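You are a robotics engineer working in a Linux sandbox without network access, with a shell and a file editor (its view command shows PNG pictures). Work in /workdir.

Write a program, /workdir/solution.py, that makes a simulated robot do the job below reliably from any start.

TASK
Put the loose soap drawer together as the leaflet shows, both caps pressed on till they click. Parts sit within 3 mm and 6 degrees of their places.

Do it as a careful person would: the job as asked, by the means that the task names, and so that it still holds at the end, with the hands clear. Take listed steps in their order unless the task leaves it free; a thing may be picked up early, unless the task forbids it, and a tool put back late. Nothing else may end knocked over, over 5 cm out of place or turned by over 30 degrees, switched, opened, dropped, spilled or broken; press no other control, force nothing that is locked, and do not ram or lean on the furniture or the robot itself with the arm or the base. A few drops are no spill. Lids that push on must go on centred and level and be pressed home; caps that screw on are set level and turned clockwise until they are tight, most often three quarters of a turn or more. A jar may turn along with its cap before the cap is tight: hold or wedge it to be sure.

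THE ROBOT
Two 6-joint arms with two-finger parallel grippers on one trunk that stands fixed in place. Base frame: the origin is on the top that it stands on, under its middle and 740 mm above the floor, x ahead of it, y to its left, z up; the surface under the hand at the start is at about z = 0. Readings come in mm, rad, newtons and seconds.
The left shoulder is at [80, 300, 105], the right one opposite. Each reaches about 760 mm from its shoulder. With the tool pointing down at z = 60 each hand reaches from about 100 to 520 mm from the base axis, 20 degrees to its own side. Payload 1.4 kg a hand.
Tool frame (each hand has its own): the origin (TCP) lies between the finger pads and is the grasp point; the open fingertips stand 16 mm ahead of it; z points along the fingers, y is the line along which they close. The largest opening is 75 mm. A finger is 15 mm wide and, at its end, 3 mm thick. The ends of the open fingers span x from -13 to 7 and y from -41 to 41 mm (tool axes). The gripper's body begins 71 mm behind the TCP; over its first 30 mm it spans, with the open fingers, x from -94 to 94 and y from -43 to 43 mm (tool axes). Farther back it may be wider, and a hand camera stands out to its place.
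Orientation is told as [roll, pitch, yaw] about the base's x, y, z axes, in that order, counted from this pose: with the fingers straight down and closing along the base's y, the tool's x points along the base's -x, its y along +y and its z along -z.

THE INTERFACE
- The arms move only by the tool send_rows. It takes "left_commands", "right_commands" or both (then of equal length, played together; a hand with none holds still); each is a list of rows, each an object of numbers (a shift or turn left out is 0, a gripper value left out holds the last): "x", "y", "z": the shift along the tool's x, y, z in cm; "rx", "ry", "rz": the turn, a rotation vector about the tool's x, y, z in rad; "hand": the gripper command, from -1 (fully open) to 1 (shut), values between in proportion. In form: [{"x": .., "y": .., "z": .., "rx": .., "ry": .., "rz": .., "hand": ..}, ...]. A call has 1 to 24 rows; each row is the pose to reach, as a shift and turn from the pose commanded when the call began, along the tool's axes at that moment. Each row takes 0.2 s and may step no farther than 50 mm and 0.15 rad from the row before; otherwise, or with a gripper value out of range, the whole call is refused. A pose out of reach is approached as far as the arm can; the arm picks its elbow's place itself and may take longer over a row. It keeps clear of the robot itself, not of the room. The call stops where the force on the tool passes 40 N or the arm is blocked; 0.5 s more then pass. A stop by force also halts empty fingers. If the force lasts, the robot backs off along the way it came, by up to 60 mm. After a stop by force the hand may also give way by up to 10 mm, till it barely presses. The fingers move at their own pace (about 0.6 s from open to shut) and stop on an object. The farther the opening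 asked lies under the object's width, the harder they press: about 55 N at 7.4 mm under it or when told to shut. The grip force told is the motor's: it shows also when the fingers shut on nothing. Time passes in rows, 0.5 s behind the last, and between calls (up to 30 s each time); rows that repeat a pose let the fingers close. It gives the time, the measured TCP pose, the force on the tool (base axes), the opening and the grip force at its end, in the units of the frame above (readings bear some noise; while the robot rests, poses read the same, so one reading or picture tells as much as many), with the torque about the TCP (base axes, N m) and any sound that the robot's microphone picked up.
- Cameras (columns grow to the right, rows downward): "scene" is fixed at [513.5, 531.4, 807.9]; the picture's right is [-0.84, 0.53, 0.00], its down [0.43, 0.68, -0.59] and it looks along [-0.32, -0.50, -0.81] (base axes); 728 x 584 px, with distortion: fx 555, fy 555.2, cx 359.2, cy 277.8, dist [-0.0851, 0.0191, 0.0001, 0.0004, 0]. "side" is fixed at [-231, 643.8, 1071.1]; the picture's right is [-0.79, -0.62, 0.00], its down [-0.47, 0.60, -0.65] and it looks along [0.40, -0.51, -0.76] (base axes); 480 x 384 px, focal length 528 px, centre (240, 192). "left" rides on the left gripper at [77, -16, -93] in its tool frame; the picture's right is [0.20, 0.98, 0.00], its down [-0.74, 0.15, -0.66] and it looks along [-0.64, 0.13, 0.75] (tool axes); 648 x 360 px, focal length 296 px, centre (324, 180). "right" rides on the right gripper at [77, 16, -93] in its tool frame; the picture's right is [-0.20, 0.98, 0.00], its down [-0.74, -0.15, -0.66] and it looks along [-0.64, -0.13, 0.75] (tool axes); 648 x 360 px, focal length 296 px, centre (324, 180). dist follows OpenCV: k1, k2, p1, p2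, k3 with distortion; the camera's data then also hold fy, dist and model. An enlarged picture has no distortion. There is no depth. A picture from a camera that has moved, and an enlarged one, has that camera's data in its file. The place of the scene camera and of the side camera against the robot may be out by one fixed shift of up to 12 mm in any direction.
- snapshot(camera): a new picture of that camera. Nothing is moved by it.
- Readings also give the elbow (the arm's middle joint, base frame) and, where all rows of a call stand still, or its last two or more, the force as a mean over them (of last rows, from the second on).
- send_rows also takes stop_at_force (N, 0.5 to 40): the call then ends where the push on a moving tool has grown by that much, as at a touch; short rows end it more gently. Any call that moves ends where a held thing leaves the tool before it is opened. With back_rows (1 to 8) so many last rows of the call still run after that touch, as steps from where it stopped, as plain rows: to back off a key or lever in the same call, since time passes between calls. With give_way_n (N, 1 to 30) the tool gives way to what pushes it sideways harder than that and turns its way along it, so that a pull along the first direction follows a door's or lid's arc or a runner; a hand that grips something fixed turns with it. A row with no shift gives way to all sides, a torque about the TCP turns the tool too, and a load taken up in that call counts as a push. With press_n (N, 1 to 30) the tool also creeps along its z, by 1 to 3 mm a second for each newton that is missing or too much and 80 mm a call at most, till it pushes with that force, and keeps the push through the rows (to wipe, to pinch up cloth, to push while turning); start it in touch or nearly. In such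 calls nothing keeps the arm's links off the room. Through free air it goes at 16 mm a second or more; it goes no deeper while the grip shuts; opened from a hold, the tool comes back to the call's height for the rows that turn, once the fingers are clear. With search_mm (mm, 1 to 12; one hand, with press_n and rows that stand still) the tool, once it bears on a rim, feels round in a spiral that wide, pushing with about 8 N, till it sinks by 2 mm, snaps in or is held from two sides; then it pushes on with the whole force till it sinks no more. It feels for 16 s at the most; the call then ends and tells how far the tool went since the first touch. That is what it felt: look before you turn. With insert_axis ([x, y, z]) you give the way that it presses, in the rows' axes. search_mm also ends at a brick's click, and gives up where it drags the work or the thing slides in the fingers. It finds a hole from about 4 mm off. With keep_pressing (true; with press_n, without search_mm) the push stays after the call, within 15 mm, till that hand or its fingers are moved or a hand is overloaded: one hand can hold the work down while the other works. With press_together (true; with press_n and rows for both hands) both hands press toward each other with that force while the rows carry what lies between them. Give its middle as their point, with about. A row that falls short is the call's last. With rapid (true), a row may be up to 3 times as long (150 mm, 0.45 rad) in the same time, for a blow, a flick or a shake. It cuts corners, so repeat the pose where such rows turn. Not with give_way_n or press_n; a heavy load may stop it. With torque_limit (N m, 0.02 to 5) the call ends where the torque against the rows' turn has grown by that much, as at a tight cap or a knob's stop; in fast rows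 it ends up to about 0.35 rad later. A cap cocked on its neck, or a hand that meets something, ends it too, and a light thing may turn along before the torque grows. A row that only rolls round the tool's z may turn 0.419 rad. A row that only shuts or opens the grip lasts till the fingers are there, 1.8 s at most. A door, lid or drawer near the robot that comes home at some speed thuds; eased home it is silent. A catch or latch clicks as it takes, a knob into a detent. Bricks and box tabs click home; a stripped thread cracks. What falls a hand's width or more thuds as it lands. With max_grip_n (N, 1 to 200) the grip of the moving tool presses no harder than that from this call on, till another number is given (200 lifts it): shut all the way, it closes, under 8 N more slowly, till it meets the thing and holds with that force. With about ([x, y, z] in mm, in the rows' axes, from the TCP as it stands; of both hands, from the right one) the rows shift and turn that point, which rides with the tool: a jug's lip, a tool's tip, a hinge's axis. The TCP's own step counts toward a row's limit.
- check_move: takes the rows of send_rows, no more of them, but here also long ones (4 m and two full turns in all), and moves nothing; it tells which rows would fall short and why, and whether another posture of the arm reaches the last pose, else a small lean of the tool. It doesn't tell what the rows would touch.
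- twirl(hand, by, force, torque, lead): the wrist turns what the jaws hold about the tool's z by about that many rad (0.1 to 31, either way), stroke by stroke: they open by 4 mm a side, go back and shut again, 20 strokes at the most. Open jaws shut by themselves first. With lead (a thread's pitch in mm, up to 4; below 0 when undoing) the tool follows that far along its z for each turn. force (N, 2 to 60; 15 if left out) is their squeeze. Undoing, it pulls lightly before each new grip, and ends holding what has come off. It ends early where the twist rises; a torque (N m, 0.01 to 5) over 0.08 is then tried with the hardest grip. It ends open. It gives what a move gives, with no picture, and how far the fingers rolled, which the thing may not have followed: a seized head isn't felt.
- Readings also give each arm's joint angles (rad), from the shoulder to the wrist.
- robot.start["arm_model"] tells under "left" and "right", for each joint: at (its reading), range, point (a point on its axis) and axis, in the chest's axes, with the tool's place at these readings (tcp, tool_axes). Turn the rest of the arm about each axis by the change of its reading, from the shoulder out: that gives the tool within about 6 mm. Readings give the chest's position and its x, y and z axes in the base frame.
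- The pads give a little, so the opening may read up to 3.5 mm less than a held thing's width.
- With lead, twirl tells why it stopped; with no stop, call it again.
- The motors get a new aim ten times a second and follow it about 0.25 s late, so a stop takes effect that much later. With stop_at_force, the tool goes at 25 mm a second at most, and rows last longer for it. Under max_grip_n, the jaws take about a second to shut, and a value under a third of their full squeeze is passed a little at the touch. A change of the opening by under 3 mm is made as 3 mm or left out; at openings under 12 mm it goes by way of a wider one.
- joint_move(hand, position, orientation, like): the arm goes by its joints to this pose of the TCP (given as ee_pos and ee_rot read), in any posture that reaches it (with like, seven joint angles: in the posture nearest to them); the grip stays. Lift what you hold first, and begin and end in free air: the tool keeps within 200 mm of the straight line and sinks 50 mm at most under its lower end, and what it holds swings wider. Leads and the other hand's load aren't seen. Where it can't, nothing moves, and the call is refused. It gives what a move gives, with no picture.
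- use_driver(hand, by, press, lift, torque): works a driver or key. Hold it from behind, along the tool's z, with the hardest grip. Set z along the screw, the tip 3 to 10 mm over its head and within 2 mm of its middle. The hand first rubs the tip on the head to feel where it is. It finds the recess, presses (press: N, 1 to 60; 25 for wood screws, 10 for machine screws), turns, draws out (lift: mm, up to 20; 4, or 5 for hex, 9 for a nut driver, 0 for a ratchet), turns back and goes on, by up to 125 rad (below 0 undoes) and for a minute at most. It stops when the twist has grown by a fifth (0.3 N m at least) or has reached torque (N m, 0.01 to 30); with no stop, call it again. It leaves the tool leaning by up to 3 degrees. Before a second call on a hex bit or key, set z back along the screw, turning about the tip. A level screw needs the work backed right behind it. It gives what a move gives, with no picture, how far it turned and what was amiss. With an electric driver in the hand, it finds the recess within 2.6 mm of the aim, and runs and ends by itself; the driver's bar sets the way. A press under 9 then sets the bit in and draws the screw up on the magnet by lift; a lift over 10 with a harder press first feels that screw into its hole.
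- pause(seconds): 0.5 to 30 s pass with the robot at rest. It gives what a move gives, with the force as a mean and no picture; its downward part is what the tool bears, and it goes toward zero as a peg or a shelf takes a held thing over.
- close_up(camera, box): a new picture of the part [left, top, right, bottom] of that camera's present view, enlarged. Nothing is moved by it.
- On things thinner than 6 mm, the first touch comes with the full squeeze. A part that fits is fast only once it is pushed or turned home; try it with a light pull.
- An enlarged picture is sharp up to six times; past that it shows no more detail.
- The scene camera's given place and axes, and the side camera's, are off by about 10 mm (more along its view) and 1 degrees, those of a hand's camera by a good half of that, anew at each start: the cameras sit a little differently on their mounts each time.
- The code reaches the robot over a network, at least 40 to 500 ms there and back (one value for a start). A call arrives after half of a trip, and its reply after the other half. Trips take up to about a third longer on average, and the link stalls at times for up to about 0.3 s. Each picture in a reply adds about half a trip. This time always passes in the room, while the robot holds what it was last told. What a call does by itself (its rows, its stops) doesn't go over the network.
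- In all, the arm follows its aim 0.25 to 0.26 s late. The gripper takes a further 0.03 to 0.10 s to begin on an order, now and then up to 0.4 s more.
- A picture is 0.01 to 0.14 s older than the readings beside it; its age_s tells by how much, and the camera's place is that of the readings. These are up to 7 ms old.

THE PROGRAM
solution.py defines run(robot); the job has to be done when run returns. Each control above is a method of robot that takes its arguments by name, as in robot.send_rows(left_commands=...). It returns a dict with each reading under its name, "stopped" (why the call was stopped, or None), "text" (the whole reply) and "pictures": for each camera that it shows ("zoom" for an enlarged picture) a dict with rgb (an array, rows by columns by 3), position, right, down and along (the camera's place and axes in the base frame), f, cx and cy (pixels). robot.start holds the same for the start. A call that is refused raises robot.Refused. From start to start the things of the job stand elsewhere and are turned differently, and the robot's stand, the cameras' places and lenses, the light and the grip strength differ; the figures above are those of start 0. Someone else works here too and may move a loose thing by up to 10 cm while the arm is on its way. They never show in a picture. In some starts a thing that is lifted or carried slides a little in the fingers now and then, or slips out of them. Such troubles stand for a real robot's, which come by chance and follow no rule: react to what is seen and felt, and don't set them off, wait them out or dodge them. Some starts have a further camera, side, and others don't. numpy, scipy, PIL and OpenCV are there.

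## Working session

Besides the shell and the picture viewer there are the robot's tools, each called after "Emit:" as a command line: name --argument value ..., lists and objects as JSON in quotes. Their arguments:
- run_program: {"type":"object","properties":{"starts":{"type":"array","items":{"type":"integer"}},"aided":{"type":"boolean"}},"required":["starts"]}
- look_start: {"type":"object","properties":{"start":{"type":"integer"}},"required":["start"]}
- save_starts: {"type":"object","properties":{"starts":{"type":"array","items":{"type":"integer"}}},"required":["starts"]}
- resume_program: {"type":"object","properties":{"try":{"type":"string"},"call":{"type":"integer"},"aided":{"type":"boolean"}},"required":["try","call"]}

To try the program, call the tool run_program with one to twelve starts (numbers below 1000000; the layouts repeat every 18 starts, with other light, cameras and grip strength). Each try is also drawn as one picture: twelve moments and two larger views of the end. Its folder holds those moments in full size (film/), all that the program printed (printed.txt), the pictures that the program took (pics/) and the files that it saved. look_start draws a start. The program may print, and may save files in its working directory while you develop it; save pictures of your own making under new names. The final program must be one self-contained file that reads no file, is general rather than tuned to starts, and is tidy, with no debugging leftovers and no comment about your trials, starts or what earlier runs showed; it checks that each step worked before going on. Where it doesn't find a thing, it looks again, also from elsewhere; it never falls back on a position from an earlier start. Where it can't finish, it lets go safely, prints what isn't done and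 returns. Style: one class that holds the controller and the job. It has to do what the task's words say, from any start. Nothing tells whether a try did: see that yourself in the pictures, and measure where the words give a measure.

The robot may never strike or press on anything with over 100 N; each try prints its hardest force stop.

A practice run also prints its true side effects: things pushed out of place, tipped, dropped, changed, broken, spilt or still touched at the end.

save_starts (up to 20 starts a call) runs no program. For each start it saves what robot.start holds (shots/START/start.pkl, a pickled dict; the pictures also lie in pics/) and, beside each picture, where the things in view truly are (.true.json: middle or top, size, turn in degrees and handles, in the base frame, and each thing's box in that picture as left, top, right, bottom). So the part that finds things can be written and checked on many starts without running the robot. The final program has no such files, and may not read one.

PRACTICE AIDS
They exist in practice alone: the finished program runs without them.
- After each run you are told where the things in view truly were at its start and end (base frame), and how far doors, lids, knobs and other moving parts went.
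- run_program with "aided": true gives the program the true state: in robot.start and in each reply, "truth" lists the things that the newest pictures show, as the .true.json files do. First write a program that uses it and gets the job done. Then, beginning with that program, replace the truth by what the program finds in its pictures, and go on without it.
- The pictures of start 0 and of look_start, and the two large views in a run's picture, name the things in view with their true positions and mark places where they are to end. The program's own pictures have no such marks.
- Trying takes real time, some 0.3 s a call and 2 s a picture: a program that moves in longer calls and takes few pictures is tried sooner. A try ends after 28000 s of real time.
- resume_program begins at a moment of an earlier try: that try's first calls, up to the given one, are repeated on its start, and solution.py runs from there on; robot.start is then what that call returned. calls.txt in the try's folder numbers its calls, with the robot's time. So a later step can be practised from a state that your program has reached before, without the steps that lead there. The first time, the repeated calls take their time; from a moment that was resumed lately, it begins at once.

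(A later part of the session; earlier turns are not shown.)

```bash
        return True

    def glance(self, arm):
        """A hand's whole view, which also adds to the calibration of its arm."""
        seen = self.shoot(self.lens(arm.hand))
        camera = seen.camera
        if self.anchor(seen) and camera.count > 150:
            arm.sightings.append((camera.joints, camera.pose, camera.left))
            calibrate(arm)
            arm.slip = pose()
        self.follow(camera)
        return seen

    def follow(self, camera):
        """Takes a hand's pose from where its camera has been found."""
        if camera.arm:
            camera.arm.slip = camera.pose @ inverse(tool_at(camera.arm, camera.joints) @ camera.arm.mount)

    def look_from(self, arm, points, near, far, judge=None, but=None, steep=(0.6, 1.45), opening=None):
        """Brings a hand's camera to where it sees the points. The judge adds a cost for each place."""
        target, others = points.mean(0), self.bodies(self.other(arm))
        joints, eyes = vantages(arm, target, near, far, steep)
        hidden = np.mean([cast(self.scene(but) + others, point, eyes - point)[0] < 1 for point in points], axis=0)
        cost = 0.2 * np.abs(joints - arm.joints).sum(1) + 0.1 / leeway(joints) + 5 * hidden + (judge(eyes) if judge else 0)
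        obstacles = self.obstacles(arm)
        for index in np.argsort(cost)[:min(300, (hidden < 0.9).sum())]:
            balls = arm_balls(arm, joints[index], max(arm.width, opening or 0))
            if (clearance(balls, others, 47) > 46 and clearance(balls, obstacles, 26) > 25
                    and cast(arm_bodies(arm, joints[index], 0)[4:7], eyes[index], target[None] - eyes[index])[0][0] > 1):
                self.travel(arm, joints[index], opening)
                return True
        return False

    # ------------------------------------------------------------ getting the bearings

    def tour(self, arm):
        """Whole views of spots all over the top. The first ones also show how the hand's camera sits."""
        side, views = np.sign(arm.base[1, 3]), []

        def judge(eyes):
            apart = [np.linalg.norm(eyes - seen.camera.pose[:3, 3], axis=1) for seen in views]
            return np.maximum(60 - side * eyes[:, 1], 0) / 35 - eyes[:, 2] / 200 - np.min(apart + [150 + 0 * eyes[:, 0]], 0) / 100

        self.park(self.other(arm))
        for index, (x, y) in enumerate(TOUR):
            if self.look_from(arm, np.array([[x, side * y, 20.0]]), 280, 450, judge, opening=WIDEST * (index < 2)):
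                views.append(self.shoot(self.lens(arm.hand)))
            if index == 1:
                self.find_mount(arm, views)
        return views

    def find_mount(self, arm, views):
        """Finds how a hand's camera sits, by the open fingers in its pictures."""
        along = np.r_[arm.mount[:3, 2], 0, 0, 0]
        camera = body(arm.hand, None, arm.mount, spread(4.5, 0.55) + 8 ** 2 * np.outer(along, along))
        fingers = gripper_bodies(arm.hand, pose(), arm.width)
        own = [Record(**{**vars(seen), "camera": camera, "arms": [], "riders": []}) for seen in views]
        own.append(view(self.robot.start["pictures"][arm.hand], self.gains[arm.hand], camera))
        search(own, camera, fingers[:2], fingers[:3])
        camera.doubt = spread(2.5, 0.5)
        fit(own, fingers[:2], fingers[:3], 4)
        if camera.score < 0.35:
            raise Setback(f"the {arm.hand} camera does not see its fingers")
        arm.mount = camera.pose
        for seen in views:
            seen.riders = gripper_bodies(arm.hand, inverse(arm.mount), arm.width)[:3]
            seen.camera.pose = tool_at(arm, seen.camera.joints) @ arm.mount

    def get_bearings(self, views):
        """Finds the drawer, and against it the cameras of the views and both arms."""
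        frame = locate_board(views)
        for slack in (spread(5, 1.2), spread(3, 0.8), spread(2, 0.6)):
            self.world.update({name: body(name, SHAPES[name], frame) for name in ("drawer", "board", "clips")})
            for arm in self.arms:
                found = []
                for seen in [seen for seen in views if seen.camera.arm is arm]:
                    expected = expected_camera(arm, seen.camera.joints)
                    seen.camera.pose, seen.camera.doubt = expected.pose, expected.doubt + slack
                    if self.anchor(seen):
                        found.append((seen.camera.joints, seen.camera.pose, seen.camera.left))
                arm.sightings = found
                calibrate(arm)
            if min(len(arm.sightings) for arm in self.arms) < 2:
                raise Setback("the hands' cameras do not find the drawer")
            frame = self.recentre(views) @ frame
        self.world.update({name: body(name, SHAPES[name], frame) for name in ("drawer", "board", "clips")})
        for seen in views:
            seen.camera.pose = expected_camera(seen.camera.arm, seen.camera.joints).pose
            seen.camera.doubt = 2 * ARM_PLAY
            self.anchor(seen)

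    def recentre(self, views):
        """Shifts and turns all that was found, so that the hands began where they were read."""
        found = np.array([tool_at(arm, arm.first)[:3, 3] for arm in self.arms])
        read = np.array([tool_at(arm.nominal, arm.first)[:3, 3] for arm in self.arms])
        swing = turn(EZ * np.cross(unit(found[0] - found[1]), unit(read[0] - read[1])))
        move = pose((read.mean(0) - swing @ found.mean(0)) * [1, 1, 0], swing)
        for arm in self.arms:
            arm.sightings = [(joints, move @ frame, left) for joints, frame, left in arm.sightings]
            calibrate(arm)
        return move

    def survey(self):
        """Looks over the whole top and finds the drawer, the leaflet and the parts."""
        views = [seen for arm in self.arms for seen in self.tour(arm)]
        self.park(self.arms[1])
        self.get_bearings(views)
        for name in list(self.fixed):
            seen = self.shoot(self.lens(name))
            if self.anchor(seen):
                self.fixed[name] = body(name, None, seen.camera.pose, seen.camera.doubt + spread(0.5, 0.03))
                views.append(seen)
            else:
                del self.fixed[name]
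        for name in self.gains:
            mine = [seen for seen in views if seen.camera.name == name]
            self.gains[name] = self.gains[name] * (gains := white_balance(mine, self.scene()))
            for seen in mine:
                seen.rgb = seen.rgb * gains
        self.world["leaflet"] = locate_leaflet(views, self.scene(), self.world["drawer"].pose)
        self.find_parts(views)
E
cat > src/h_find.py <<'E'
    # ------------------------------------------------------------ finding the parts

    def forget(self, item):
        item.last, item.inspected = self.middle(self.world.pop(item.name)), False
        self.seated.discard(item.name)

    @staticmethod
    def middle(thing):
        return apply(thing.pose, thing.form.middle[None])[0]

    def find_parts(self, views):
        """Finds the missing parts, with more views of the least seen places as long as it takes."""
        for lap in range(8):
            for item in sorted(self.missing(), key=lambda item: -item.form.radius):
                frames = locate(views, item.form, self.scene())
                if len(frames):
                    thing = identify(item, views, self.scene(), frames)
                    if thing.score > 0.5 and thing.count > 40:
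                        self.world[item.name] = thing
            if not self.missing():
                return
            views += self.look_about(views, self.missing()[lap % len(self.missing())].last, lap)
        raise Setback("not found: " + ", ".join(item.name for item in self.missing()))

    def look_about(self, views, last, lap):
        """Two views of spots that the views so far show least, first those near where a part was last."""
        drawer = self.world["drawer"].pose
        spots = CHANCE.uniform([120, -450, 100], [580, 450, 100], (1500, 3))
        local = apply(inverse(drawer), spots)
        spots[:, 2] = np.where((np.abs(local[:, :2]) < [90, 70]).all(1), 30, 20)
        free = clearance(np.c_[spots, 0 * spots[:, :1]][:, None], self.scene(), 5) > 4
        spots, local = spots[free], local[free]
        away = np.maximum(np.abs(local[:, :2]) - [140, 330], 0) if last is None else spots[:, :2] - last[:2]
        fresh = []
        for _ in range(2):
            count = np.zeros(len(spots))
            for seen in views + fresh:
                pixel, depth = project(seen, spots)
                hit = cast(self.scene() + blockers(seen), seen.camera.pose[:3, 3], pixel_rays(seen, pixel))[0]
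                count += in_frame(seen, pixel) & (hit > depth) & (depth > 30)
            cost = np.minimum(count, 3) + np.linalg.norm(away, axis=1) / (40 + 50 * lap) + CHANCE.random(len(spots))
            spot = spots[cost.argmin()]
            arm = self.arms[int(spot[1] + CHANCE.normal() * 120 < 0)]
            if not self.other(arm).held:
                self.park(self.other(arm))
            if not arm.held and self.look_from(arm, spot[None], 200, 380, lambda eyes: CHANCE.random(len(eyes)), opening=0):
                fresh.append(self.glance(arm))
        return fresh

    def review(self, views, but):
        """Forgets the loose parts that are no longer where they were."""
        for item in self.parts:
            thing = self.world.get(item.name)
            if thing and item is not but and item.name not in self.seated and not self.holder(item):
                if contradicted(views, thing, self.scene(item.name)):
                    self.forget(item)

    def inspect(self, item):
        """Looks closely at a loose part, from new sides until its pose and its way round are clear."""
        views, ways = [], []
        for lap in range(5):
            thing, known = self.world[item.name], self.scene(item.name)
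            middle = self.middle(thing)
            points = middle + 0.6 * (CHANCE.choice(apply(thing.pose, item.balls[:, :3]), 5) - middle)
            near = 110 + 1.1 * item.form.radius

            def judge(eyes):
                sight = unit(eyes - middle)
                alike = np.max([sight @ way for way in ways] + [0.4 + 0 * sight[:, 0]], axis=0)
                return 4 * alike + 1.5 * sight[:, 2] + np.linalg.norm(eyes - middle, axis=1) / 200

            for arm in sorted(self.arms, key=lambda arm: np.linalg.norm(arm.base[:3, 3] - middle) * CHANCE.uniform(1, 1.2 + lap)):
                if self.look_from(arm, points, near, near + 130, judge, item.name, opening=0):
                    whole = self.glance(arm)
                    views.append(self.shoot(whole, middle, item.form.radius + 12))
                    ways.append(unit(whole.camera.pose[:3, 3] - middle))
                    self.review([whole], item)
                    break
            if len(views) < 2:
                continue
            frames = np.concatenate([thing.pose[None], locate(views, item.form, known)[:3]])
            found = identify(item, views, known, frames)
            if contradicted(views, found, known) or (found.score < 0.45 and len(views) > 2):
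                break
            self.world[item.name] = found
            if found.score > 0.55 and (found.lead > 12 or lap == 4):
                item.inspected = True
                return
        self.forget(item)
        raise Setback(f"the {item.name} is not as it seemed")

    def measure(self, item, views, doubt, marks):
        """Fits a part and the cameras to the views, and brings the hands' poses and the hold up to date."""
        thing = self.world[item.name]
        start, cameras = thing.pose, [(seen.camera, seen.camera.pose) for seen in views]
        for wide in (False, True):
            thing.pose, thing.doubt = start, doubt
            for camera, frame in cameras:
                camera.pose = frame
            if wide:
                thing.doubt = doubt + spread(4, 6)
                search(views, thing, [thing], self.scene())
                thing.doubt = doubt + spread(1, 2)
            fit(views, [thing] + marks, self.scene())
            thing.doubt = None
            if thing.count > 30 and thing.score > (0.5 if wide else 0.62):
                break
        else:
            thing.pose = start
            raise Setback(f"the {item.name} is not seen where it should be")
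        for camera, _ in cameras:
            self.follow(camera)
        arm = self.holder(item)
        if arm:
            arm.held.hold = inverse(thing.pose) @ self.tool(arm)
        return np.linalg.norm(apply(thing.pose, item.balls[:, :3]) - apply(start, item.balls[:, :3]), axis=1).max()

    def close_views(self, item, names, most=2):
        """Enlarged views of where a part goes in, by those of the cameras that show it best."""
        thing, lenses = self.world[item.name], [self.lens(name) for name in names]
        sites = apply(thing.pose, item.sites + 8 * EZ)
        points, views = apply(thing.pose, item.balls[:, :3]), []
        radius = 36 if len(sites) > 1 else max(item.form.radius + 14, 30)
        if np.ptp(sites, axis=0).max() < 60:
            sites, radius, most = sites.mean(0, keepdims=True), radius + np.linalg.norm(sites[0] - sites[-1]) / 4, most + 1
        for site in sites:
            near = points[np.linalg.norm(points - site, axis=1) < radius]
            shares = [self.shows(lens, near, item.name) for lens in lenses]
            ranks = np.argsort([-share * (1.0 if lens.camera.arm else 0.6) for share, lens in zip(shares, lenses)])
            views += [self.shoot(lenses[index], site, radius) for index in ranks[:most] if shares[index] > 0.2]
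        return views
E
cat > src/i_job.py <<'E'
    # ------------------------------------------------------------ choosing a way

    def seat_of(self, item):
        return self.world[item.host].pose @ item.seat

    def best_way(self, item, options, least):
        """The cheapest way to a part's seat from one of the options: an arm, its holds, their widths and costs.

        The part is seated straight away, or by the other hand, or after it is set down and taken anew."""
        obstacles, seat = self.scene(item.name) + [OUTSIDE], self.seat_of(item)
        best = Record(cost=np.inf)

        def offer(cost, arm, index, step, *details):
            nonlocal best
            if cost < best.cost:
                best = Record(cost=cost, arm=arm, index=index, step=step, details=details)

        def offer_put(arm, holds, widths, costs, goal, step):
            some = np.flatnonzero(costs < best.cost - 0.5)
            if len(some):
                cost, early = put_costs(arm, item, holds[some], widths[some], goal, obstacles, least)
                cost += costs[some, None] + item.setbacks * CHANCE.random(cost.shape) + early * (step == self.set_down)
                index, twin = np.unravel_index(cost.argmin(), cost.shape)
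                offer(cost[index, twin], arm, some[index], step, goal @ item.symmetry[twin], early[index, twin])

        for option in options:
            offer_put(*option, seat, self.insert)
        floor = min(costs.min() for *_, costs in options)
        if best.cost < floor + 4.5:
            return best
        ends = {arm.hand: put_costs(arm, item, item.grips, item.widths, seat, obstacles)[0].min(1) for arm in self.arms}
        for arm, holds, widths, costs in options:
            taker = self.other(arm)
            onward = ends[taker.hand] + item.costs + 2.5
            for index in np.argsort(costs)[:30]:
                if costs[index] + onward.min() > best.cost - 0.5:
                    break
                cost = costs[index] + partner_costs(item, arm, holds[index], widths[index], taker, onward)
                for grip, twin in list(zip(*np.unravel_index(np.argsort(cost, axis=None), cost.shape)))[:3]:
                    if cost[grip, twin] < best.cost - 0.2:
                        hold = item.symmetry[twin] @ item.grips[grip]
                        station = meeting(arm, taker, inverse(holds[index]) @ hold, obstacles)
                        if station is not None:
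                            offer(cost[grip, twin], arm, index, self.hand_over, station, hold, item.widths[grip])
        if best.cost > floor + 6:
            for place in resting_places(item, self.world["drawer"].pose, obstacles, 24):
                onward = min((pick_costs(arm, item, place, obstacles, np.isfinite(ends[arm.hand])).min(1)
                              + ends[arm.hand]).min() for arm in self.arms)
                for arm, holds, widths, costs in options:
                    offer_put(arm, holds, widths, costs + min(onward, 16) + 2.5, place, self.set_down)
        if best.cost == np.inf:
            raise Setback(f"there is no way to bring the {item.name} to its seat")
        return best

    # ------------------------------------------------------------ handling a part

    def pick_up(self, item):
        thing, obstacles = self.world[item.name], self.scene(item.name) + [OUTSIDE]
        costs = [pick_costs(arm, item, thing.pose, obstacles) for arm in self.arms]
        costs = [cost + item.setbacks * CHANCE.random(cost.shape) for cost in costs]
        if not np.isfinite(costs).any():
            item.inspected = False
            raise Setback(f"the {item.name} cannot be taken where it lies")
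        way = self.best_way(item, [(arm, item.grips, item.widths, cost.min(1)) for arm, cost in zip(self.arms, costs)], 1.5)
        twin = costs[way.arm is self.arms[1]][way.index].argmin()
        self.take(way.arm, item, item.symmetry[twin] @ item.grips[way.index], item.widths[way.index])
        self.glide(way.arm, shifted(self.tool(way.arm), LIFT * EZ), 6, stop_at_force=20)

    def take(self, arm, item, grip, width):
        """Closes a hand on a part that lies somewhere or is in the other hand."""
        thing, giver, inspected = self.world[item.name], self.holder(item), item.inspected
        self.travel(arm, joints_for(arm, hovering(arm, thing.pose @ grip)), min(width + PICK_GAP, WIDEST))
        item.inspected = False
        for back in (HOVER / 3, 0):
            if giver:
                lens, marks = self.lens(arm.hand), self.bodies(giver)[:2]
                views = frozen([self.shoot(self.lens(giver.hand), self.middle(thing), item.form.radius + 10)]) * bool(back)
                for seen in views:
                    seen.camera.arm = None
            else:
                lens, marks = self.glance(arm) if back else self.lens(arm.hand), self.landmarks()
                views = [lens] * bool(back)
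            views.append(self.shoot(lens, (thing.pose @ grip @ pose(PAD * EZ))[:3, 3], min(item.form.radius + 14, 55)))
            if self.measure(item, views, spread(1.2, 1.5) if inspected or giver else spread(2, 3), marks) > 7 and not giver:
                raise Setback(f"the {item.name} has moved")
            if not back:
                self.settle(arm, thing.pose @ grip @ pose(-HOVER / 4 * EZ), 0.7)
            self.glide(arm, thing.pose @ grip @ pose(-back * EZ), 5, stop_at_force=10)
            if self.miss(arm, thing.pose @ grip @ pose(-back * EZ)) > 3.5:
                raise Setback(f"the {arm.hand} hand has met something on its way to the {item.name}")
        self.settle(arm, thing.pose @ grip, 0.8)
        self.set_fingers(arm, 0)
        if not max(width - 4.5, 0.3 * width) < arm.width < width + 2.5:
            self.set_fingers(arm, min(width + PICK_GAP, WIDEST))
            raise Setback(f"the {arm.hand} hand has not got hold of the {item.name}")
        off = inverse(grip) @ inverse(thing.pose) @ self.tool(arm)
        arm.held = Record(item=item, width=width, hold=grip @ pose(off[:3, 3] * [1, 0, 1], turn(turn_vector(off) * EY)))

    def let_go(self, arm, shift):
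        width, arm.held = arm.held.width, None
        self.set_fingers(arm, min(width + DROP_GAP, WIDEST))
        self.back_off(arm, shift)

    def hand_over(self, giver, item, station, grip, width):
        taker = self.other(giver)
        self.park(taker)
        self.travel(giver, joints_for(giver, station))
        self.take(taker, item, grip, width)
        self.let_go(giver, -HOVER * self.tool(giver)[:3, 2])
        self.park(giver)

    def set_down(self, arm, item, place, early):
        """Lays a part down in the open."""
        self.travel(arm, joints_for(arm, shifted(place, 35 * EZ) @ arm.held.hold))
        lens = self.glance(arm)
        self.carry(arm)
        zoom = self.shoot(lens, self.middle(self.world[item.name]), item.form.radius + 10)
        self.measure(item, [lens, zoom], spread(1.5, 2.5), self.landmarks())
        self.glide(arm, shifted(place, 8 * EZ) @ arm.held.hold, stop_at_force=10)
        self.glide(arm, shifted(place, (early - 1) * EZ) @ arm.held.hold, 2, stop_at_force=5)
        self.let_go(arm, 35 * EZ)

    def watch(self, arm, item, seat):
        """Brings the other hand's camera to where it sees a part go in, from another side than the arm's own."""
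        sites = apply(seat, item.sites + (item.entry + 3) * EZ)
        own = unit((self.tool(arm) @ arm.mount)[:3, 3] - sites.mean(0))
        other, near = self.other(arm), 130 + 0.5 * np.ptp(sites, axis=0).max()

        def judge(eyes):
            sight = unit(eyes - sites.mean(0))
            return 3 * np.abs(sight @ own) + sight[:, 2] + np.linalg.norm(eyes - sites.mean(0), axis=1) / 150

        points = np.repeat(sites, 3, axis=0) + CHANCE.normal(size=(3 * len(sites), 3)) * [5, 5, 1]
        if self.look_from(other, points, near, near + 150, judge, item.name, (0.45, 1.3), 0):
            self.glance(other)
        return [arm.hand, other.hand, *self.fixed]

    def offset(self, item, goal):
        """How far a part is to the side of a pose, at its foot and by a third at its crown."""
        frame, points = self.world[item.name].pose, np.vstack([item.sites, item.crown / 3])
        return np.linalg.norm((apply(frame, points) - apply(goal, points))[:, :2], axis=1).max()

    def insert(self, arm, item, seat, early):
        """Lines the held part up over its seat by sight and lowers it in."""
        def above(height):
            return shifted(seat, height * EZ) @ arm.held.hold

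        self.travel(arm, joints_for(arm, above(max(item.entry, 40) + 10)))
        self.glance(arm)
        self.carry(arm)
        cameras = self.watch(arm, item, seat)
        self.measure(item, self.close_views(item, cameras), spread(2, 3), self.landmarks())
        for lap in range(6):
            self.settle(arm, above(item.entry + (2.5 if lap else 6)))
            self.measure(item, self.close_views(item, cameras), spread(0.8, 1), self.landmarks())
            if lap and self.offset(item, seat) < 0.5 + 0.1 * lap:
                break
        self.lower(arm, item, seat, early)
        self.let_go(arm, 40 * EZ)
        self.check(item, cameras)

    def height(self, item, seat):
        return self.world[item.name].pose[2, 3] - seat[2, 3]

    def lower(self, arm, item, seat, early):
        """Lowers a part that is lined up until it sits."""
        for height in (item.entry - 1, item.entry - 5, (item.entry + early) / 2 - 3, early):
            if self.height(item, seat) > height >= early:
                if self.glide(arm, shifted(seat, height * EZ) @ arm.held.hold, 4, stop_at_force=12):
                    break
        if self.height(item, seat) > item.entry - 3:
            self.back_off(arm, 12 * EZ)
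            raise Setback(f"the {item.name} does not go in")
        if item.cap and not early:
            self.push(arm)

    def push(self, arm):
        """Pushes straight down, firmly."""
        down = self.tool(arm)[:3, :3].T @ -EZ
        self.send(arm, [self.read_tool(arm.hand)] * 10, press_n=28, insert_axis=down.tolist())

    def check(self, item, cameras):
        """Looks whether a part sits."""
        self.measure(item, self.close_views(item, cameras), spread(1.5, 2), self.landmarks())
        if self.sits(item):
            self.seated.add(item.name)

    def sits(self, item):
        seats, frame = self.seat_of(item) @ item.symmetry, self.world[item.name].pose
        shift = np.linalg.norm(apply(seats, item.form.middle[None])[:, 0] - self.middle(self.world[item.name]), axis=1)
        cosine = (np.einsum("nij,ij->n", seats[:, :3, :3], frame[:3, :3]) - 1) / 2
        if len(seats) > 12:
            cosine = seats[:, :3, 2] @ frame[:3, 2]
        return bool(((shift < 2.0) & (cosine > np.cos(np.radians(4)))).any())

    # ------------------------------------------------------------ the job

    def advance(self, item):
        """Takes the next step with a part."""
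        arm = self.holder(item)
        if arm:
            way = self.best_way(item, [(arm, arm.held.hold[None], np.array([arm.held.width]), np.zeros(1))], -0.5)
            way.step(arm, item, *way.details)
        elif self.missing():
            for each in self.arms:
                self.park(each)
            self.find_parts([self.shoot(self.lens(name)) for name in self.fixed])
        elif not item.inspected:
            self.inspect(item)
        elif self.sits(item):
            self.seated.add(item.name)
        else:
            self.pick_up(item)

    def get_clear(self):
        """Draws empty hands back from whatever they are close to."""
        for arm in self.arms:
            if not arm.held and clearance(arm_balls(arm, arm.joints, arm.width), self.obstacles(arm), 20) < 15:
                self.back_off(arm, -30 * self.tool(arm)[:3, 2])

    def assemble(self, item):
        for _ in range(40):
            if item.name in self.seated or item.setbacks > 8:
                break
            try:
                self.advance(item)
            except Setback as setback:
                print(setback)
                item.setbacks += 1
                self.get_clear()

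    def run(self):
        self.survey()
        for item in self.parts:
            self.assemble(item)
        for arm in self.arms:
            self.park(arm)
E
cat > dev/tail_log.py <<'E'
import pickle, time, os, traceback
np.set_printoptions(precision=2,suppress=True,linewidth=200)
LOG=Record(depth=0,n=0,job=None,save=True)
def _draw(seen,things,scene):
    im=np.clip(seen.rgb,0,255).astype(np.uint8).copy()
    for t in things:
        l=outline(seen,t,scene,pitch=6,most=1500)
        if len(l.index)<3: continue
        for p in l.pixel:
            q=np.round(p).astype(int); im[q[1],q[0]:q[0]+2]=(255,255,0) if t is things[0] else (255,0,0)
    return cv2.resize(im,(648,int(648*im.shape[0]/im.shape[1])))
def _mont(I,name):
    if not I: return
    h=max(i.shape[0] for i in I); I=[np.pad(i,((0,h-i.shape[0]),(0,0),(0,0))) for i in I]
    while len(I)%2: I.append(0*I[0])
    cv2.imwrite(name,np.vstack([np.hstack(I[k:k+2]) for k in range(0,len(I),2)])[:,:,::-1],[cv2.IMWRITE_JPEG_QUALITY,88])
def P(*a): print(f"{LOG.job.reply['clock']:6.1f}#{LOG.calls}"+' '*LOG.depth,*a,flush=True)
def D(job,F):
    F=inverse(job.world['drawer'].pose)@F; return f"{F[:3,3].round(1)}{np.degrees(turn_vector(F)).round(1)}"
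def wrap(name,before=None,after=None):
    f=getattr(SoapDrawerJob,name)
    def g(self,*a,**k):
        if before: before(self,*a,**k)
        LOG.depth+=1
        try: r=f(self,*a,**k)
        except Setback as e:
            LOG.depth-=1
            if name=='measure': _m(self,None,*a,**k)
            raise
        LOG.depth-=1
        if after: after(self,r,*a,**k)
        return r
    setattr(SoapDrawerJob,name,g)
def _m(job,r,item,views,doubt,marks):
    t=job.world[item.name]; LOG.n+=1
    P(f'm{LOG.n}',[v.camera.name[0] for v in views],f'{t.score:.2f}/{t.count}','moved',r and round(r,1),D(job,t.pose),[round(getattr(v.camera,"score",0),2) for v in views])
    if LOG.save: _mont([_draw(v,[t]+marks,job.scene()) for v in views],f'm{LOG.n}.jpg')
wrap('measure',None,_m)
wrap('best_way',None,lambda j,r,item,*a: P('way',item.name,r.arm.hand,r.step.__name__,f'{r.cost:.1f}',r.details[1] if len(r.details)==2 else ''))
wrap('take',lambda j,arm,item,grip,w: P('take',arm.hand,item.name,grip[:3,3].round(),grip[:3,2],w),lambda j,r,arm,*a: P('got',arm.width))
for _n in ('insert','set_down','hand_over','lower','push','let_go','check'):
    wrap(_n,(lambda n: lambda j,*a,**k: P(n))(_n)); getattr(SoapDrawerJob,_n).__name__=_n
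wrap('inspect',None,lambda j,r,item: P('inspected',item.name,D(j,j.world[item.name].pose),round(j.world[item.name].score,2),round(j.world[item.name].lead)))
wrap('forget',lambda j,item: P('forget',item.name))
wrap('look_about',lambda j,v,l,lap: P('look_about',[i.name for i in j.missing()]))
def _g(j,r,arm,goal,*a,**k):
    s=step_to(j.tool(arm),goal)
    if LOG.glides or r: P('glide',arm.hand[0],s[:3].round(1),np.degrees(s[3:]).round(1),'F',np.array(j.reply[arm.hand+'_contact_force']),k or '',j.reply['stopped'] or '')
wrap('glide',None,_g)
_ident=identify
def identify(item,views,known,frames):
    r=_ident(item,views,known,frames)
    if len(views)<7 and LOG.save:
        LOG.n+=1; P(f'i{LOG.n}',item.name,f'{r.score:.2f}/{r.count} lead {r.lead:.0f}'); _mont([_draw(v,[r],known+[r]) for v in views],f'm{LOG.n}.jpg')
    return r
class Counted:
    def __init__(s,r): s.r=r; s.start=r.start; s.Refused=r.Refused; LOG.calls=0; s.keys=set(r.start)
    def __getattr__(s,n):
        f=getattr(s.r,n)
        def g(**k):
            out=f(**k); LOG.calls+=1
            new=[l for l in out['text'].splitlines() if not l.startswith(('clock','left','right','chest','stopped','truth','picture','zoom')) and l.strip()]
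            if new and n=='send_rows': P('TEXT',new[:3],[x for x in out if x not in s.keys])
            return out
        return g
def checkpoint(job,name):
    d={k:v for k,v in vars(job).items() if k not in('robot','reply','parts')}
    d['items']=[{k:getattr(p,k) for k in('setbacks','last','inspected')} for p in job.parts]; d['calls']=LOG.calls
    pickle.dump(d,open(name+'.pkl','wb')); P('checkpoint',name)
wrap('assemble',lambda j,item: checkpoint(j,'ck_'+item.name.split()[0]))
wrap('survey',None,lambda j,r: P('surveyed',[(i.name[:6],round(j.world[i.name].score,2)) for i in j.parts]))
LOG.glides=False
def begin(robot):
    LOG.job=job=SoapDrawerJob(Counted(robot)); return job
E
cat > dev/tail_a.py <<'E'
LOG.glides=True
def run(robot):
    job=begin(robot)
    job.survey()
    for item in job.parts[:2]:
        item.setbacks=0
        for k in range(5):
            if item.name in job.seated: break
            try: job.advance(item)
            except Setback as e: P('SETBACK',e); job.get_clear()
    P('cpu',time.process_time())
E
cat > dev/b.sh <<'E'
#!/bin/bash
cd /workdir; cat dev/tail_log.py dev/tail_$1.py > /tmp/tail.py; dev/build.sh; cp dev/lib.py /tmp/lib.py; dev/build.sh /tmp/tail.py; cp /tmp/lib.py dev/lib.py
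E
chmod +x dev/b.sh; dev/b.sh a; python -c "import solution"; python -m pyflakes solution.py 2>/dev/null | head
```

```text
(no output)
```

Emit:
run_program --starts '[3,4]'

```text
start 3: the program ran to its end; ended at 296 s after 187 calls; force stops 0; side effects: soap drawer gate is still touched; picture: runs/010_start3/film.png
truly, at the start (base frame, mm): long divider middle [332.0, 204.0, 40.0], turned -89.0 degrees; short divider middle [390.0, 310.0, 40.0], turned -89.0 degrees; liquid gate middle [310.0, 308.0, 40.0], turned -89.0 degrees; softener cup middle [309.0, -97.0, 39.0], turned -89.0 degrees; prewash sieve middle [292.0, -284.0, 35.0], turned -100.0 degrees; level float middle [143.0, 254.0, 11.0], turned -157.0 degrees; drawer front panel middle [444.0, -159.0, 47.0], turned -89.0 degrees; siphon cap middle [360.0, -161.0, 33.0], turned -89.0 degrees; release catch middle [260.0, -206.0, 22.0], turned 57.0 degrees; soap drawer middle [346.0, 59.0, 42.0], turned -89.0 degrees; soap drawer parts board middle [336.0, 59.0, 12.0], turned -89.0 degrees; soap drawer leaflet middle [599.0, 90.0, 133.0], turned -92.0 degrees; small yellow t-shirt middle [260.0, 544.0, 30.0], its own corners (two of the hem, then the upper outer ends) [[207.0, 527.0, 1.0], [218.0, 590.0, 1.0], [240.0, 639.0, 1.0], [305.0, 528.0, 1.0]], the middle of its top edge [247.0, 595.0, 33.0], 21% lying open
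truly, at the end (base frame, mm): long divider middle [346.0, 47.0, 44.0], turned -89.0 degrees; short divider middle [390.0, 310.0, 40.0], turned -89.0 degrees; liquid gate middle [391.0, 94.0, 111.0], turned 92.0 degrees; softener cup middle [309.0, -97.0, 39.0], turned -89.0 degrees; prewash sieve middle [292.0, -284.0, 35.0], turned -100.0 degrees; level float middle [143.0, 254.0, 11.0], turned -157.0 degrees; drawer front panel middle [444.0, -159.0, 47.0], turned -89.0 degrees; siphon cap middle [360.0, -161.0, 33.0], turned -89.0 degrees; release catch middle [260.0, -206.0, 22.0], turned 57.0 degrees; soap drawer middle [346.0, 59.0, 42.0], turned -89.0 degrees; soap drawer parts board middle [336.0, 59.0, 12.0], turned -89.0 degrees; soap drawer leaflet middle [599.0, 90.0, 133.0], turned -92.0 degrees
float64(0.86), np.float64(0.91), np.float64(0.86), np.float64(0.91)]
 219.5#141  lower
 222.8#142   glide l [ 2.2 -2.4 -1.2] [-0.3 -0.7 -0.2] F [ 1.7 -1.3  0. ] {'stop_at_force': 12} 
 224.0#143   glide l [ 0.6 -0.8  0.3] [ 0.1  0.1 -0.3] F [ 0.5 -1.9 -0.6] {'stop_at_force': 12} 
 226.2#144   glide l [-0.3  0.4 -2.6] [ 0.1  0.2 -0. ] F [0.9 0.2 0. ] {'stop_at_force': 12} 
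 228.4#145   glide l [-1.6 -0.2 -1.2] [-0.  -0.  -0.2] F [-0.4  0.5  0.5] {'stop_at_force': 12} 
 228.4#145  let_go
 231.6#147   glide l [-3.   2.3  2.6] [0.4 0.4 0.1] F [-1.1  0.4 -0.3]  
 231.6#147  check
 231.6#150   m14 ['l', 's', 's'] 0.90/453 moved 1.6 [  0.5 -11.9   4.2][-0.2 -0.1  0.1] [np.float64(0.81), np.float64(0.89), np.float64(0.89)]
 242.8#156  i15 liquid gate 0.90/185 lead 25
 242.8#156 inspected liquid gate [-30.2 250.1   0.4][  -0.1   -0.2 -179.9] 0.9 25
 242.8#156 way liquid gate left insert 0.8 0.0
 242.8#156 take left liquid gate [ 0.  2. 53.] [ 0.   -0.17 -0.98] 4
 252.2#160  m16 ['l', 'l'] 0.76/220 moved 0.5 [-30.2 250.    0.2][  -0.3    0.2 -179.9] [np.float64(0.85), np.float64(0.85)]
 255.5#161  glide l [ 3.2  0.8 -2.5] [ 0.3 -0.3 -0.3] F [0.2 0.3 0.1] {'stop_at_force': 10} 
 255.5#161 SETBACK the left hand has met something on its way to the liquid gate
 257.2#162 glide l [-3.7 -0.1  3.1] [-0.2  0.5 -0.1] F [ 0.2  0.  -1.4]  
 265.9#168  i17 liquid gate 0.78/207 lead 30
 265.9#168 inspected liquid gate [-29.8 250.6  -0.6][  -0.2    0.  -179.9] 0.78 30
 265.9#168 way liquid gate left insert 0.8 0.0
 265.9#168 take left liquid gate [ 0.  2. 53.] [ 0.   -0.17 -0.98] 4
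 274.3#172  m18 ['l', 'l'] 0.82/196 moved 0.8 [-30.2 250.2  -0.2][  -0.3    0.2 -179.9] [np.float64(0.89), np.float64(0.89)]
 277.6#173  glide l [-1.1  0.3 -1.5] [ 0.2  0.3 -0.4] F [ 0.  -0.4  1. ] {'stop_at_force': 10} 
 277.6#174  m19 ['l'] 0.79/128 moved 0.4 [-30. 250.  -0.][  -0.2    0.1 -179.9] [np.float64(0.88)]
 279.1#175  glide l [-0.4 -0.3 -0.1] [ 0.  -0.  -0.4] F [0.  0.4 0.4]  
 280.4#176  glide l [-0.4 -0.1  0.3] [-0.2  0.1  0.3] F [0.  0.9 0.8] {'stop_at_force': 10} 
 281.9#177 got 3.0
 283.5#178 glide l [-0.7  0.1  3.2] [-0.1  0.2  0. ] F [0.8 0.2 0. ] {'stop_at_force': 20} 
 283.5#178 way liquid gate left insert 0.5 0.0
 283.5#178 insert
 293.4#187  m20 ['l', 'r', 'r', 'l'] 0.43/463 moved None [45.8 34.5 71.4][0.8 0.9 0.5] [np.float64(0.81), np.float64(0.81), np.float64(0.81), np.float64(0.81)]
 293.4#187 SETBACK the liquid gate is not seen where it should be
 293.4#187 cpu 43.355238686

start 4: the program ran to its end; ended at 218 s after 177 calls; force stops 0; side effects: soap drawer gate is still touched; picture: runs/010_start4/film.png
truly, at the start (base frame, mm): long divider middle [295.0, 140.0, 40.0], turned -83.0 degrees; short divider middle [341.0, 252.0, 40.0], turned -83.0 degrees; liquid gate middle [261.0, 242.0, 40.0], turned -83.0 degrees; softener cup middle [268.0, -182.0, 39.0], turned 6.0 degrees; prewash sieve middle [309.0, -318.0, 38.0], turned 1.0 degrees; level float middle [116.0, 173.0, 11.0], turned 62.0 degrees; drawer front panel middle [445.0, -208.0, 47.0], turned -83.0 degrees; siphon cap middle [362.0, -219.0, 33.0], turned -83.0 degrees; release catch middle [395.0, -274.0, 22.0], turned 53.0 degrees; small yellow t-shirt middle [186.0, 471.0, 30.0], its own corners (two of the hem, then the upper outer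 ends) [[135.0, 448.0, 1.0], [139.0, 512.0, 1.0], [156.0, 563.0, 1.0], [233.0, 459.0, 1.0]], the middle of its top edge [168.0, 520.0, 33.0], 21% lying open; soap drawer middle [324.0, -2.0, 42.0], turned -83.0 degrees; soap drawer parts board middle [314.0, -3.0, 12.0], turned -83.0 degrees; soap drawer leaflet middle [585.0, -21.0, 133.0], turned -84.0 degrees
truly, at the end (base frame, mm): long divider middle [326.0, -14.0, 44.0], turned -83.0 degrees; short divider middle [341.0, 252.0, 40.0], turned -83.0 degrees; liquid gate middle [262.0, 242.0, 56.0], turned -82.0 degrees; softener cup middle [268.0, -182.0, 39.0], turned 6.0 degrees; prewash sieve middle [309.0, -318.0, 38.0], turned 1.0 degrees; level float middle [116.0, 173.0, 11.0], turned 62.0 degrees; drawer front panel middle [445.0, -208.0, 47.0], turned -83.0 degrees; siphon cap middle [362.0, -219.0, 33.0], turned -83.0 degrees; release catch middle [395.0, -274.0, 22.0], turned 53.0 degrees; small yellow t-shirt middle [186.0, 471.0, 30.0], its own corners (two of the hem, then the upper outer ends) [[135.0, 448.0, 1.0], [139.0, 512.0, 1.0], [156.0, 563.0, 1.0], [233.0, 459.0, 1.0]], the middle of its top edge [168.0, 520.0, 33.0], 21% lying open; soap drawer middle [324.0, -3.0, 42.0], turned -83.0 degrees; soap drawer parts board middle [314.0, -3.0, 12.0], turned -83.0 degrees; hand towel middle [148.0, -619.0, 433.0], its own corners [[29.0, -637.0, 305.0], [266.0, -614.0, 307.0], [261.0, -591.0, 315.0], [31.0, -626.0, 316.0]], 6% lying open; soap drawer leaflet middle [585.0, -21.0, 133.0], turned -84.0 degrees
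ke left liquid gate [ 0.  2. 53.] [ 0.   -0.17 -0.98] 4
 179.3#144  m17 ['l', 'l'] 0.69/216 moved 1.6 [-30.  250.1   0.1][-0.1  0.1  0.2] [np.float64(0.8), np.float64(0.8)]
 182.1#145  glide l [-1.3  0.9 -0.8] [ 0.2 -0.   0.5] F [0.7 0.5 0.3] {'stop_at_force': 10} 
 182.1#146  m18 ['l'] 0.73/92 moved 1.0 [-29.2 249.6  -0. ][-0.1 -0.7  0.2] [np.float64(0.88)]
 183.2#147  glide l [0.2 0.8 1.1] [ 0.3 -0.2  0.9] F [ 1.3 -0.8  0.2]  
 184.0#148  glide l [-1.1  1.3  0.9] [0.4 0.2 0.6] F [ 0.  -0.2 -1.1]  
 184.8#149  glide l [-0.9  0.3 -0.4] [0.2 0.6 0.2] F [ 1.8  0.1 -0.3]  
 185.6#150  glide l [-1.8 -0.1 -0.1] [-0.1  0.3 -0.5] F [-0.3  0.1 -0.5]  
 186.5#151  glide l [-0.4  0.  -0.3] [-0.2  0.  -0.3] F [ 0.6  0.4 -0.5]  
 187.7#152  glide l [ 4.7 -2.6 -0.3] [-0.4 -0.7 -0.2] F [0.5 0.1 0.7] {'stop_at_force': 10} 
 187.7#152 SETBACK the left hand has met something on its way to the liquid gate
 189.1#153 glide l [-3.7  2.4  2.3] [ 0.2  0.7 -0.4] F [0.2 1.1 0.3]  
 196.6#159  i19 liquid gate 0.92/220 lead 20
 196.6#159 inspected liquid gate [-29.7 250.2  -0.4][  0.1  -0.6 179.7] 0.92 20
 196.6#159 way liquid gate left insert 0.7 0.0
 196.6#159 take left liquid gate [-0. -2. 53.] [ 0.    0.17 -0.98] 4
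 203.0#162  m20 ['l', 'l'] 0.73/222 moved 1.0 [-29.9 250.1   0.2][   0.    -0.1 -179.8] [np.float64(0.82), np.float64(0.82)]
 205.7#163  glide l [ 0.7 -0.6 -1.1] [-0.2  0.2  0.6] F [ 1.  -0.9  0.9] {'stop_at_force': 10} 
 205.7#164  m21 ['l'] 0.74/137 moved 0.4 [-30.  250.3   0.4][   0.1    0.  -180. ] [np.float64(0.86)]
 206.8#165  glide l [-1.1 -0.1 -0.2] [-0.1  0.   0.1] F [-0.3  0.2 -1.2]  
 207.7#166  glide l [-1.1  0.5  0.2] [0.2 0.  0.2] F [-0.7  0.1  0.5]  
 208.5#167  glide l [-0.6  0.8  0.2] [0.2 0.  0.3] F [1.1 0.  0.6]  
 209.3#168  glide l [ 0.5 -0.4  0.9] [ 0.2 -0.1  0.1] F [ 0.8 -0.8  0.5]  
 210.2#169  glide l [0.8 1.6 0.8] [0.  0.  0.7] F [-0.1  0.3 -1. ]  
 211.4#170  glide l [-0.5  0.2 -2.8] [ 0.  -0.2 -0.1] F [0.  0.  0.4] {'stop_at_force': 10} 
 212.3#171  glide l [ 0.6 -0.8  1.3] [ 0.1 -0.1 -0.4] F [ 0.6 -0.7  0.1]  
 213.1#172  glide l [0.4 0.8 1.1] [-0.  -0.1  0. ] F [ 0.   0.7 -0.8]  
 213.9#173  glide l [-0.3  0.6  0.5] [ 0.1  0.1 -0.1] F [-0.2 -0.7 -0.5]  
 214.7#174  glide l [-0.9  0.1 -0.3] [ 0.1  0.2 -0.3] F [-0.6  0.  -1.3]  
 215.6#175  glide l [-1.1  0.4 -1. ] [ 0.2  0.5 -0.2] F [ 0.3 -0.2 -0.6]  
 216.8#176 got 3.1
 218.1#177 glide l [-0.3  0.5  1.2] [0.1 0.1 0.1] F [-0.1 -0.5 -1.9] {'stop_at_force': 20} 
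 218.1#177 cpu 37.771387479
```

```bash
cd /workdir && sed -i 's/np.float64//g' runs/010_start3/printed.txt && head -75 runs/010_start3/printed.txt | cut -c1-170; sed -n 30,36p runs/010_start3/calls.txt | cut -c1-400
```

```text
  39.0#21  look_about ['release catch']
  66.2#25  look_about ['release catch']
  78.9#30  look_about ['release catch']
  92.5#35  look_about ['release catch']
 109.1#41 surveyed [('long d', (0.81)), ('liquid', (0.67)), ('short ', (0.76)), ('soften', (0.85)), ('siphon', (0.77)), ('prewas', (0.65)), ('releas', (0.63)), ('level ',
 118.5#47  i1 long divider 0.80/266 lead 31
 118.5#47 inspected long divider [ -9.9 145.1   0.2][ 0.2 -0.2 -0.3] 0.8 31
 118.5#47 way long divider left insert 0.7 0.0
 118.5#47 take left long divider [-5.  0. 53.] [ 0.17  0.   -0.98] 4
 124.3#50  m2 ['l', 'l'] 0.85/316 moved 1.2 [-10.1 145.    1.1][ 0.2 -0.3  0. ] [(0.86), (0.86)]
 127.7#51  glide l [-1.5  1.3 -2.7] [0.3 0.3 0.2] F [-0.5  0.  -0.1] {'stop_at_force': 10} 
 127.7#52  m3 ['l'] 0.86/227 moved 0.5 [-10.3 144.9   1. ][ 0.1 -0.1  0. ] [(0.88)]
 129.2#53  glide l [0.8 0.4 0.4] [0.2 0.1 0.3] F [-0.2  0.7  1.6]  
 130.2#54  glide l [-1.4  0.9  1.9] [ 0.1 -0.1  0.3] F [-1.5  0.9  0.6]  
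 131.2#55  glide l [-1.7 -0.2  1.3] [ 0.2 -0.   0.1] F [ 0.2 -0.7  0.2]  
 132.3#56  glide l [-1.   0.9  0.4] [0.1 0.1 0.3] F [0.8 1.2 0.3]  
 133.3#57  glide l [ 0.1  0.5 -0.5] [0.1 0.3 0.3] F [ 1.4 -0.2  0.3]  
 134.8#58  glide l [ 4.1 -2.7 -1.8] [-0.3 -0.5 -0.2] F [-0.2  0.2  0.4] {'stop_at_force': 10} 
 134.8#58 SETBACK the left hand has met something on its way to the long divider
 136.4#59 glide l [-3.5  1.1  2. ] [0.3 0.6 0. ] F [-0.3  0.4 -1.1]  
 143.8#65  i4 long divider 0.77/279 lead 40
 143.8#65 inspected long divider [ -9.8 145.1   0.3][ 0.2 -0.1  0.1] 0.77 40
 143.8#65 way long divider left insert 0.7 0.0
 143.8#65 take left long divider [-5.  0. 53.] [ 0.17  0.   -0.98] 4
 149.3#68  m5 ['l', 'l'] 0.85/319 moved 1.1 [ -9.9 144.9   1. ][ 0.1 -0.2  0.1] [(0.84), (0.84)]
 152.8#69  glide l [ 0.3 -0.3 -1.6] [0.2 0.3 0.4] F [-0.3 -0.9  1.6] {'stop_at_force': 10} 
 152.8#70  m6 ['l'] 0.89/220 moved 0.6 [-10.3 144.9   1.3][ 0.1 -0.2 -0. ] [(0.89)]
 154.3#71  glide l [-0.6  0.5  0.6] [ 0.1 -0.1  0.4] F [-0.3 -1.3  0.2]  
 155.3#72  glide l [-0.8  0.9  1.1] [-0.  -0.1  0.4] F [ 0.1  0.1 -0.5]  
 156.3#73  glide l [0.3 0.7 0.7] [-0.  -0.   0.3] F [1.2 0.  0.7]  
 157.5#74  glide l [-0.3 -0.3  0.2] [-0.   0.1  0.1] F [ 0.7  0.2 -0.2]  
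 158.9#75  glide l [ 0.5 -1.2 -2.7] [-0.  -0.1 -0.2] F [-0.4  0.1  0.9] {'stop_at_force': 10} 
 159.9#76  glide l [-0.4 -0.4  0.3] [ 0.1 -0.1 -0.1] F [ 0.6 -0.5  0.6]  
 161.4#77 got 3.0
 163.0#78 glide l [-2.9  1.   2.6] [ 0.2  0.4 -0.2] F [ 0.4  0.3 -0.9] {'stop_at_force': 20} 
 163.0#78 way long divider left insert 0.4 0.0
 163.0#78 insert
 174.7#87  m7 ['r', 's', 'r', 's'] 0.88/670 moved 1.3 [-3.4 -9.4 70.4][ 0.1  0.7 -0.4] [(0.87), (0.92), (0.87), (0.92)]
 178.6#88  glide l [ 0.7 -0.  -1.9] [-0.1 -0.2 -0.1] F [-0.3  0.1 -0.2]  
 179.7#89  glide l [-0.7  0.5  0.4] [ 0.  -0.1 -0.3] F [0.4 0.7 0.4]  
 180.8#90  glide l [-0.4  0.6  1.2] [ 0.  -0.1 -0.2] F [ 0.5  0.2 -0.7]  
 181.8#91  glide l [-0.2  0.2  1.5] [-0.  -0.1 -0.2] F [-0.8  1.2  0.2]  
 182.8#92  glide l [-0.1  0.1  1. ] [-0.1  0.2 -0.2] F [ 1.  -0.4 -0.6]  
 182.8#96  m8 ['r', 's', 'r', 's'] 0.89/700 moved 1.4 [  0.3 -12.3  63.9][ 0.  -0.   0.2] [(0.87), (0.91), (0.87), (0.91)]
 186.1#97  glide l [ 0.5  0.2 -0.6] [-0.  -0.1 -0.1] F [ 1.9 -1.  -0.3]  
 187.1#98  glide l [ 0.3 -0.9  0.2] [ 0.1  0.  -0.2] F [ 1.6 -1.5  0.9]  
 188.1#99  glide l [-1.7  0.8 -2.2] [0.5 0.4 0.4] F [-1.   1.6 -1.1]  
 189.1#100  glide l [ 1.3 -0.7  1.4] [-0.2 -0.1  0.6] F [ 0.4  0.5 -0.3]  
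 190.1#101  glide l [-1.2  1.2 -1. ] [0.2 0.3 0.5] F [-1.3  1.1 -1.5]  
 190.1#105  m9 ['r', 's', 'r', 's'] 0.89/690 moved 1.2 [  1.3 -13.1  64.4][-0.2 -0.5 -0.5] [(0.87), (0.91), (0.87), (0.91)]
 193.3#106  glide l [-1.3  0.2 -0.8] [0.1 0.3 0.1] F [0.8 0.7 0. ]  
 194.4#107  glide l [-0.3  0.7 -0.4] [ 0.1  0.1 -0.4] F [ 0.5 -0.1  0.6]  
 195.4#108  glide l [ 0.3 -0.   0.5] [-0.1 -0.1 -0.5] F [0.1 0.7 0.1]  
 196.4#109  glide l [ 1.3 -0.7  1.4] [-0.3 -0.2 -0.4] F [-1.1 -0.3 -0.4]  
 197.4#110  glide l [-1.9  0.6 -0.9] [ 0.1  0.2 -0. ] F [-1.7  0.5 -1.4]  
 197.4#114  m10 ['r', 's', 'r', 's'] 0.88/698 moved 1.3 [  1.1 -13.1  63.7][ 0.1 -0.1 -0.2] [(0.86), (0.91), (0.86), (0.91)]
 200.6#115  glide l [ 1.2 -1.5  1. ] [-0.6 -0.5  0.4] F [ 0.8 -2.   1.4]  
 201.6#116  glide l [ 1.5 -2.   0.4] [-0.3 -0.2  0.4] F [ 0.8 -1.3  0.1]  
 202.6#117  glide l [-0.7  0.7 -1.5] [0.1 0.4 0.4] F [-1.9  0.6 -1.5]  
 203.7#118  glide l [ 0.2 -0.6  1.4] [ 0.1  0.  -0.2] F [-0.5 -0.2 -0.4]  
 204.8#119  glide l [-1.8  1.4 -0.9] [ 0.3  0.5 -0.2] F [-0.7  1.9 -0.4]  
 204.8#123  m11 ['r', 's', 'r', 's'] 0.89/691 moved 0.9 [  2.5 -14.4  63.2][-0.3 -0.6  0.2] [(0.86), (0.91), (0.86), (0.91)]
 208.3#124  glide l [-1.3  1.2 -0.5] [ 0.2  0.3 -0.2] F [-1.2  0.8 -1.3]  
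 209.3#125  glide l [0.9 0.4 0.3] [-0.1 -0.1 -0.1] F [-1.6  0.1 -0.9]  
 210.3#126  glide l [ 0.3 -1.2  0.5] [-0.2 -0.2 -0.3] F [-1.1  0.6 -1.7]  
 211.3#127  glide l [ 0.5 -0.7  0.2] [-0.2 -0.1 -0.2] F [ 0.6 -0.5 -1.1]  
 212.2#128  glide l [ 0.8 -1.1  0.4] [-0.1 -0.4 -0.1] F [ 1.2 -0.6 -0.5]  
 212.2#132  m12 ['r', 's', 'r', 's'] 0.89/697 moved 0.7 [ -0.9 -11.1  61.7][-0.1  0.3  0.2] [(0.87), (0.92), (0.87), (0.92)]
 215.5#133  glide l [ 1.4 -0.4  0.7] [ 0.  -0.2  0.3] F [ 0.3 -1.2 -0.3]  
 216.5#134  glide l [-0.   0.4 -0.6] [0.2 0.1 0.2] F [-0.6  1.5 -0.6]  
 217.5#135  glide l [-0.6  1.  -1. ] [0.2 0.2 0.3] F [-2.3  1.  -1.3]  
 218.5#136  glide l [-1.5  2.1  0.4] [0.1 0.2 0.3] F [-1.1  2.  -1.1]  
 219.5#137  glide l [0.1 0.4 1.5] [-0.3 -0.3  0.2] F [ 0.8 -1.3  0. ]  
 219.5#141  m13 ['r', 's', 'r', 's'] 0.88/694 moved 1.0 [  0.2 -11.7  61.1][ 0.   0.4 -0.2] [(0.86), (0.91), (0.86), (0.91)]
 219.5#141  lower
30 79.2 s close_up
31 84.5 s send_rows
32 89.3 s send_rows
33 89.6 s close_up
34 92.5 s send_rows
35 92.8 s close_up
36 99.1 s send_rows
```

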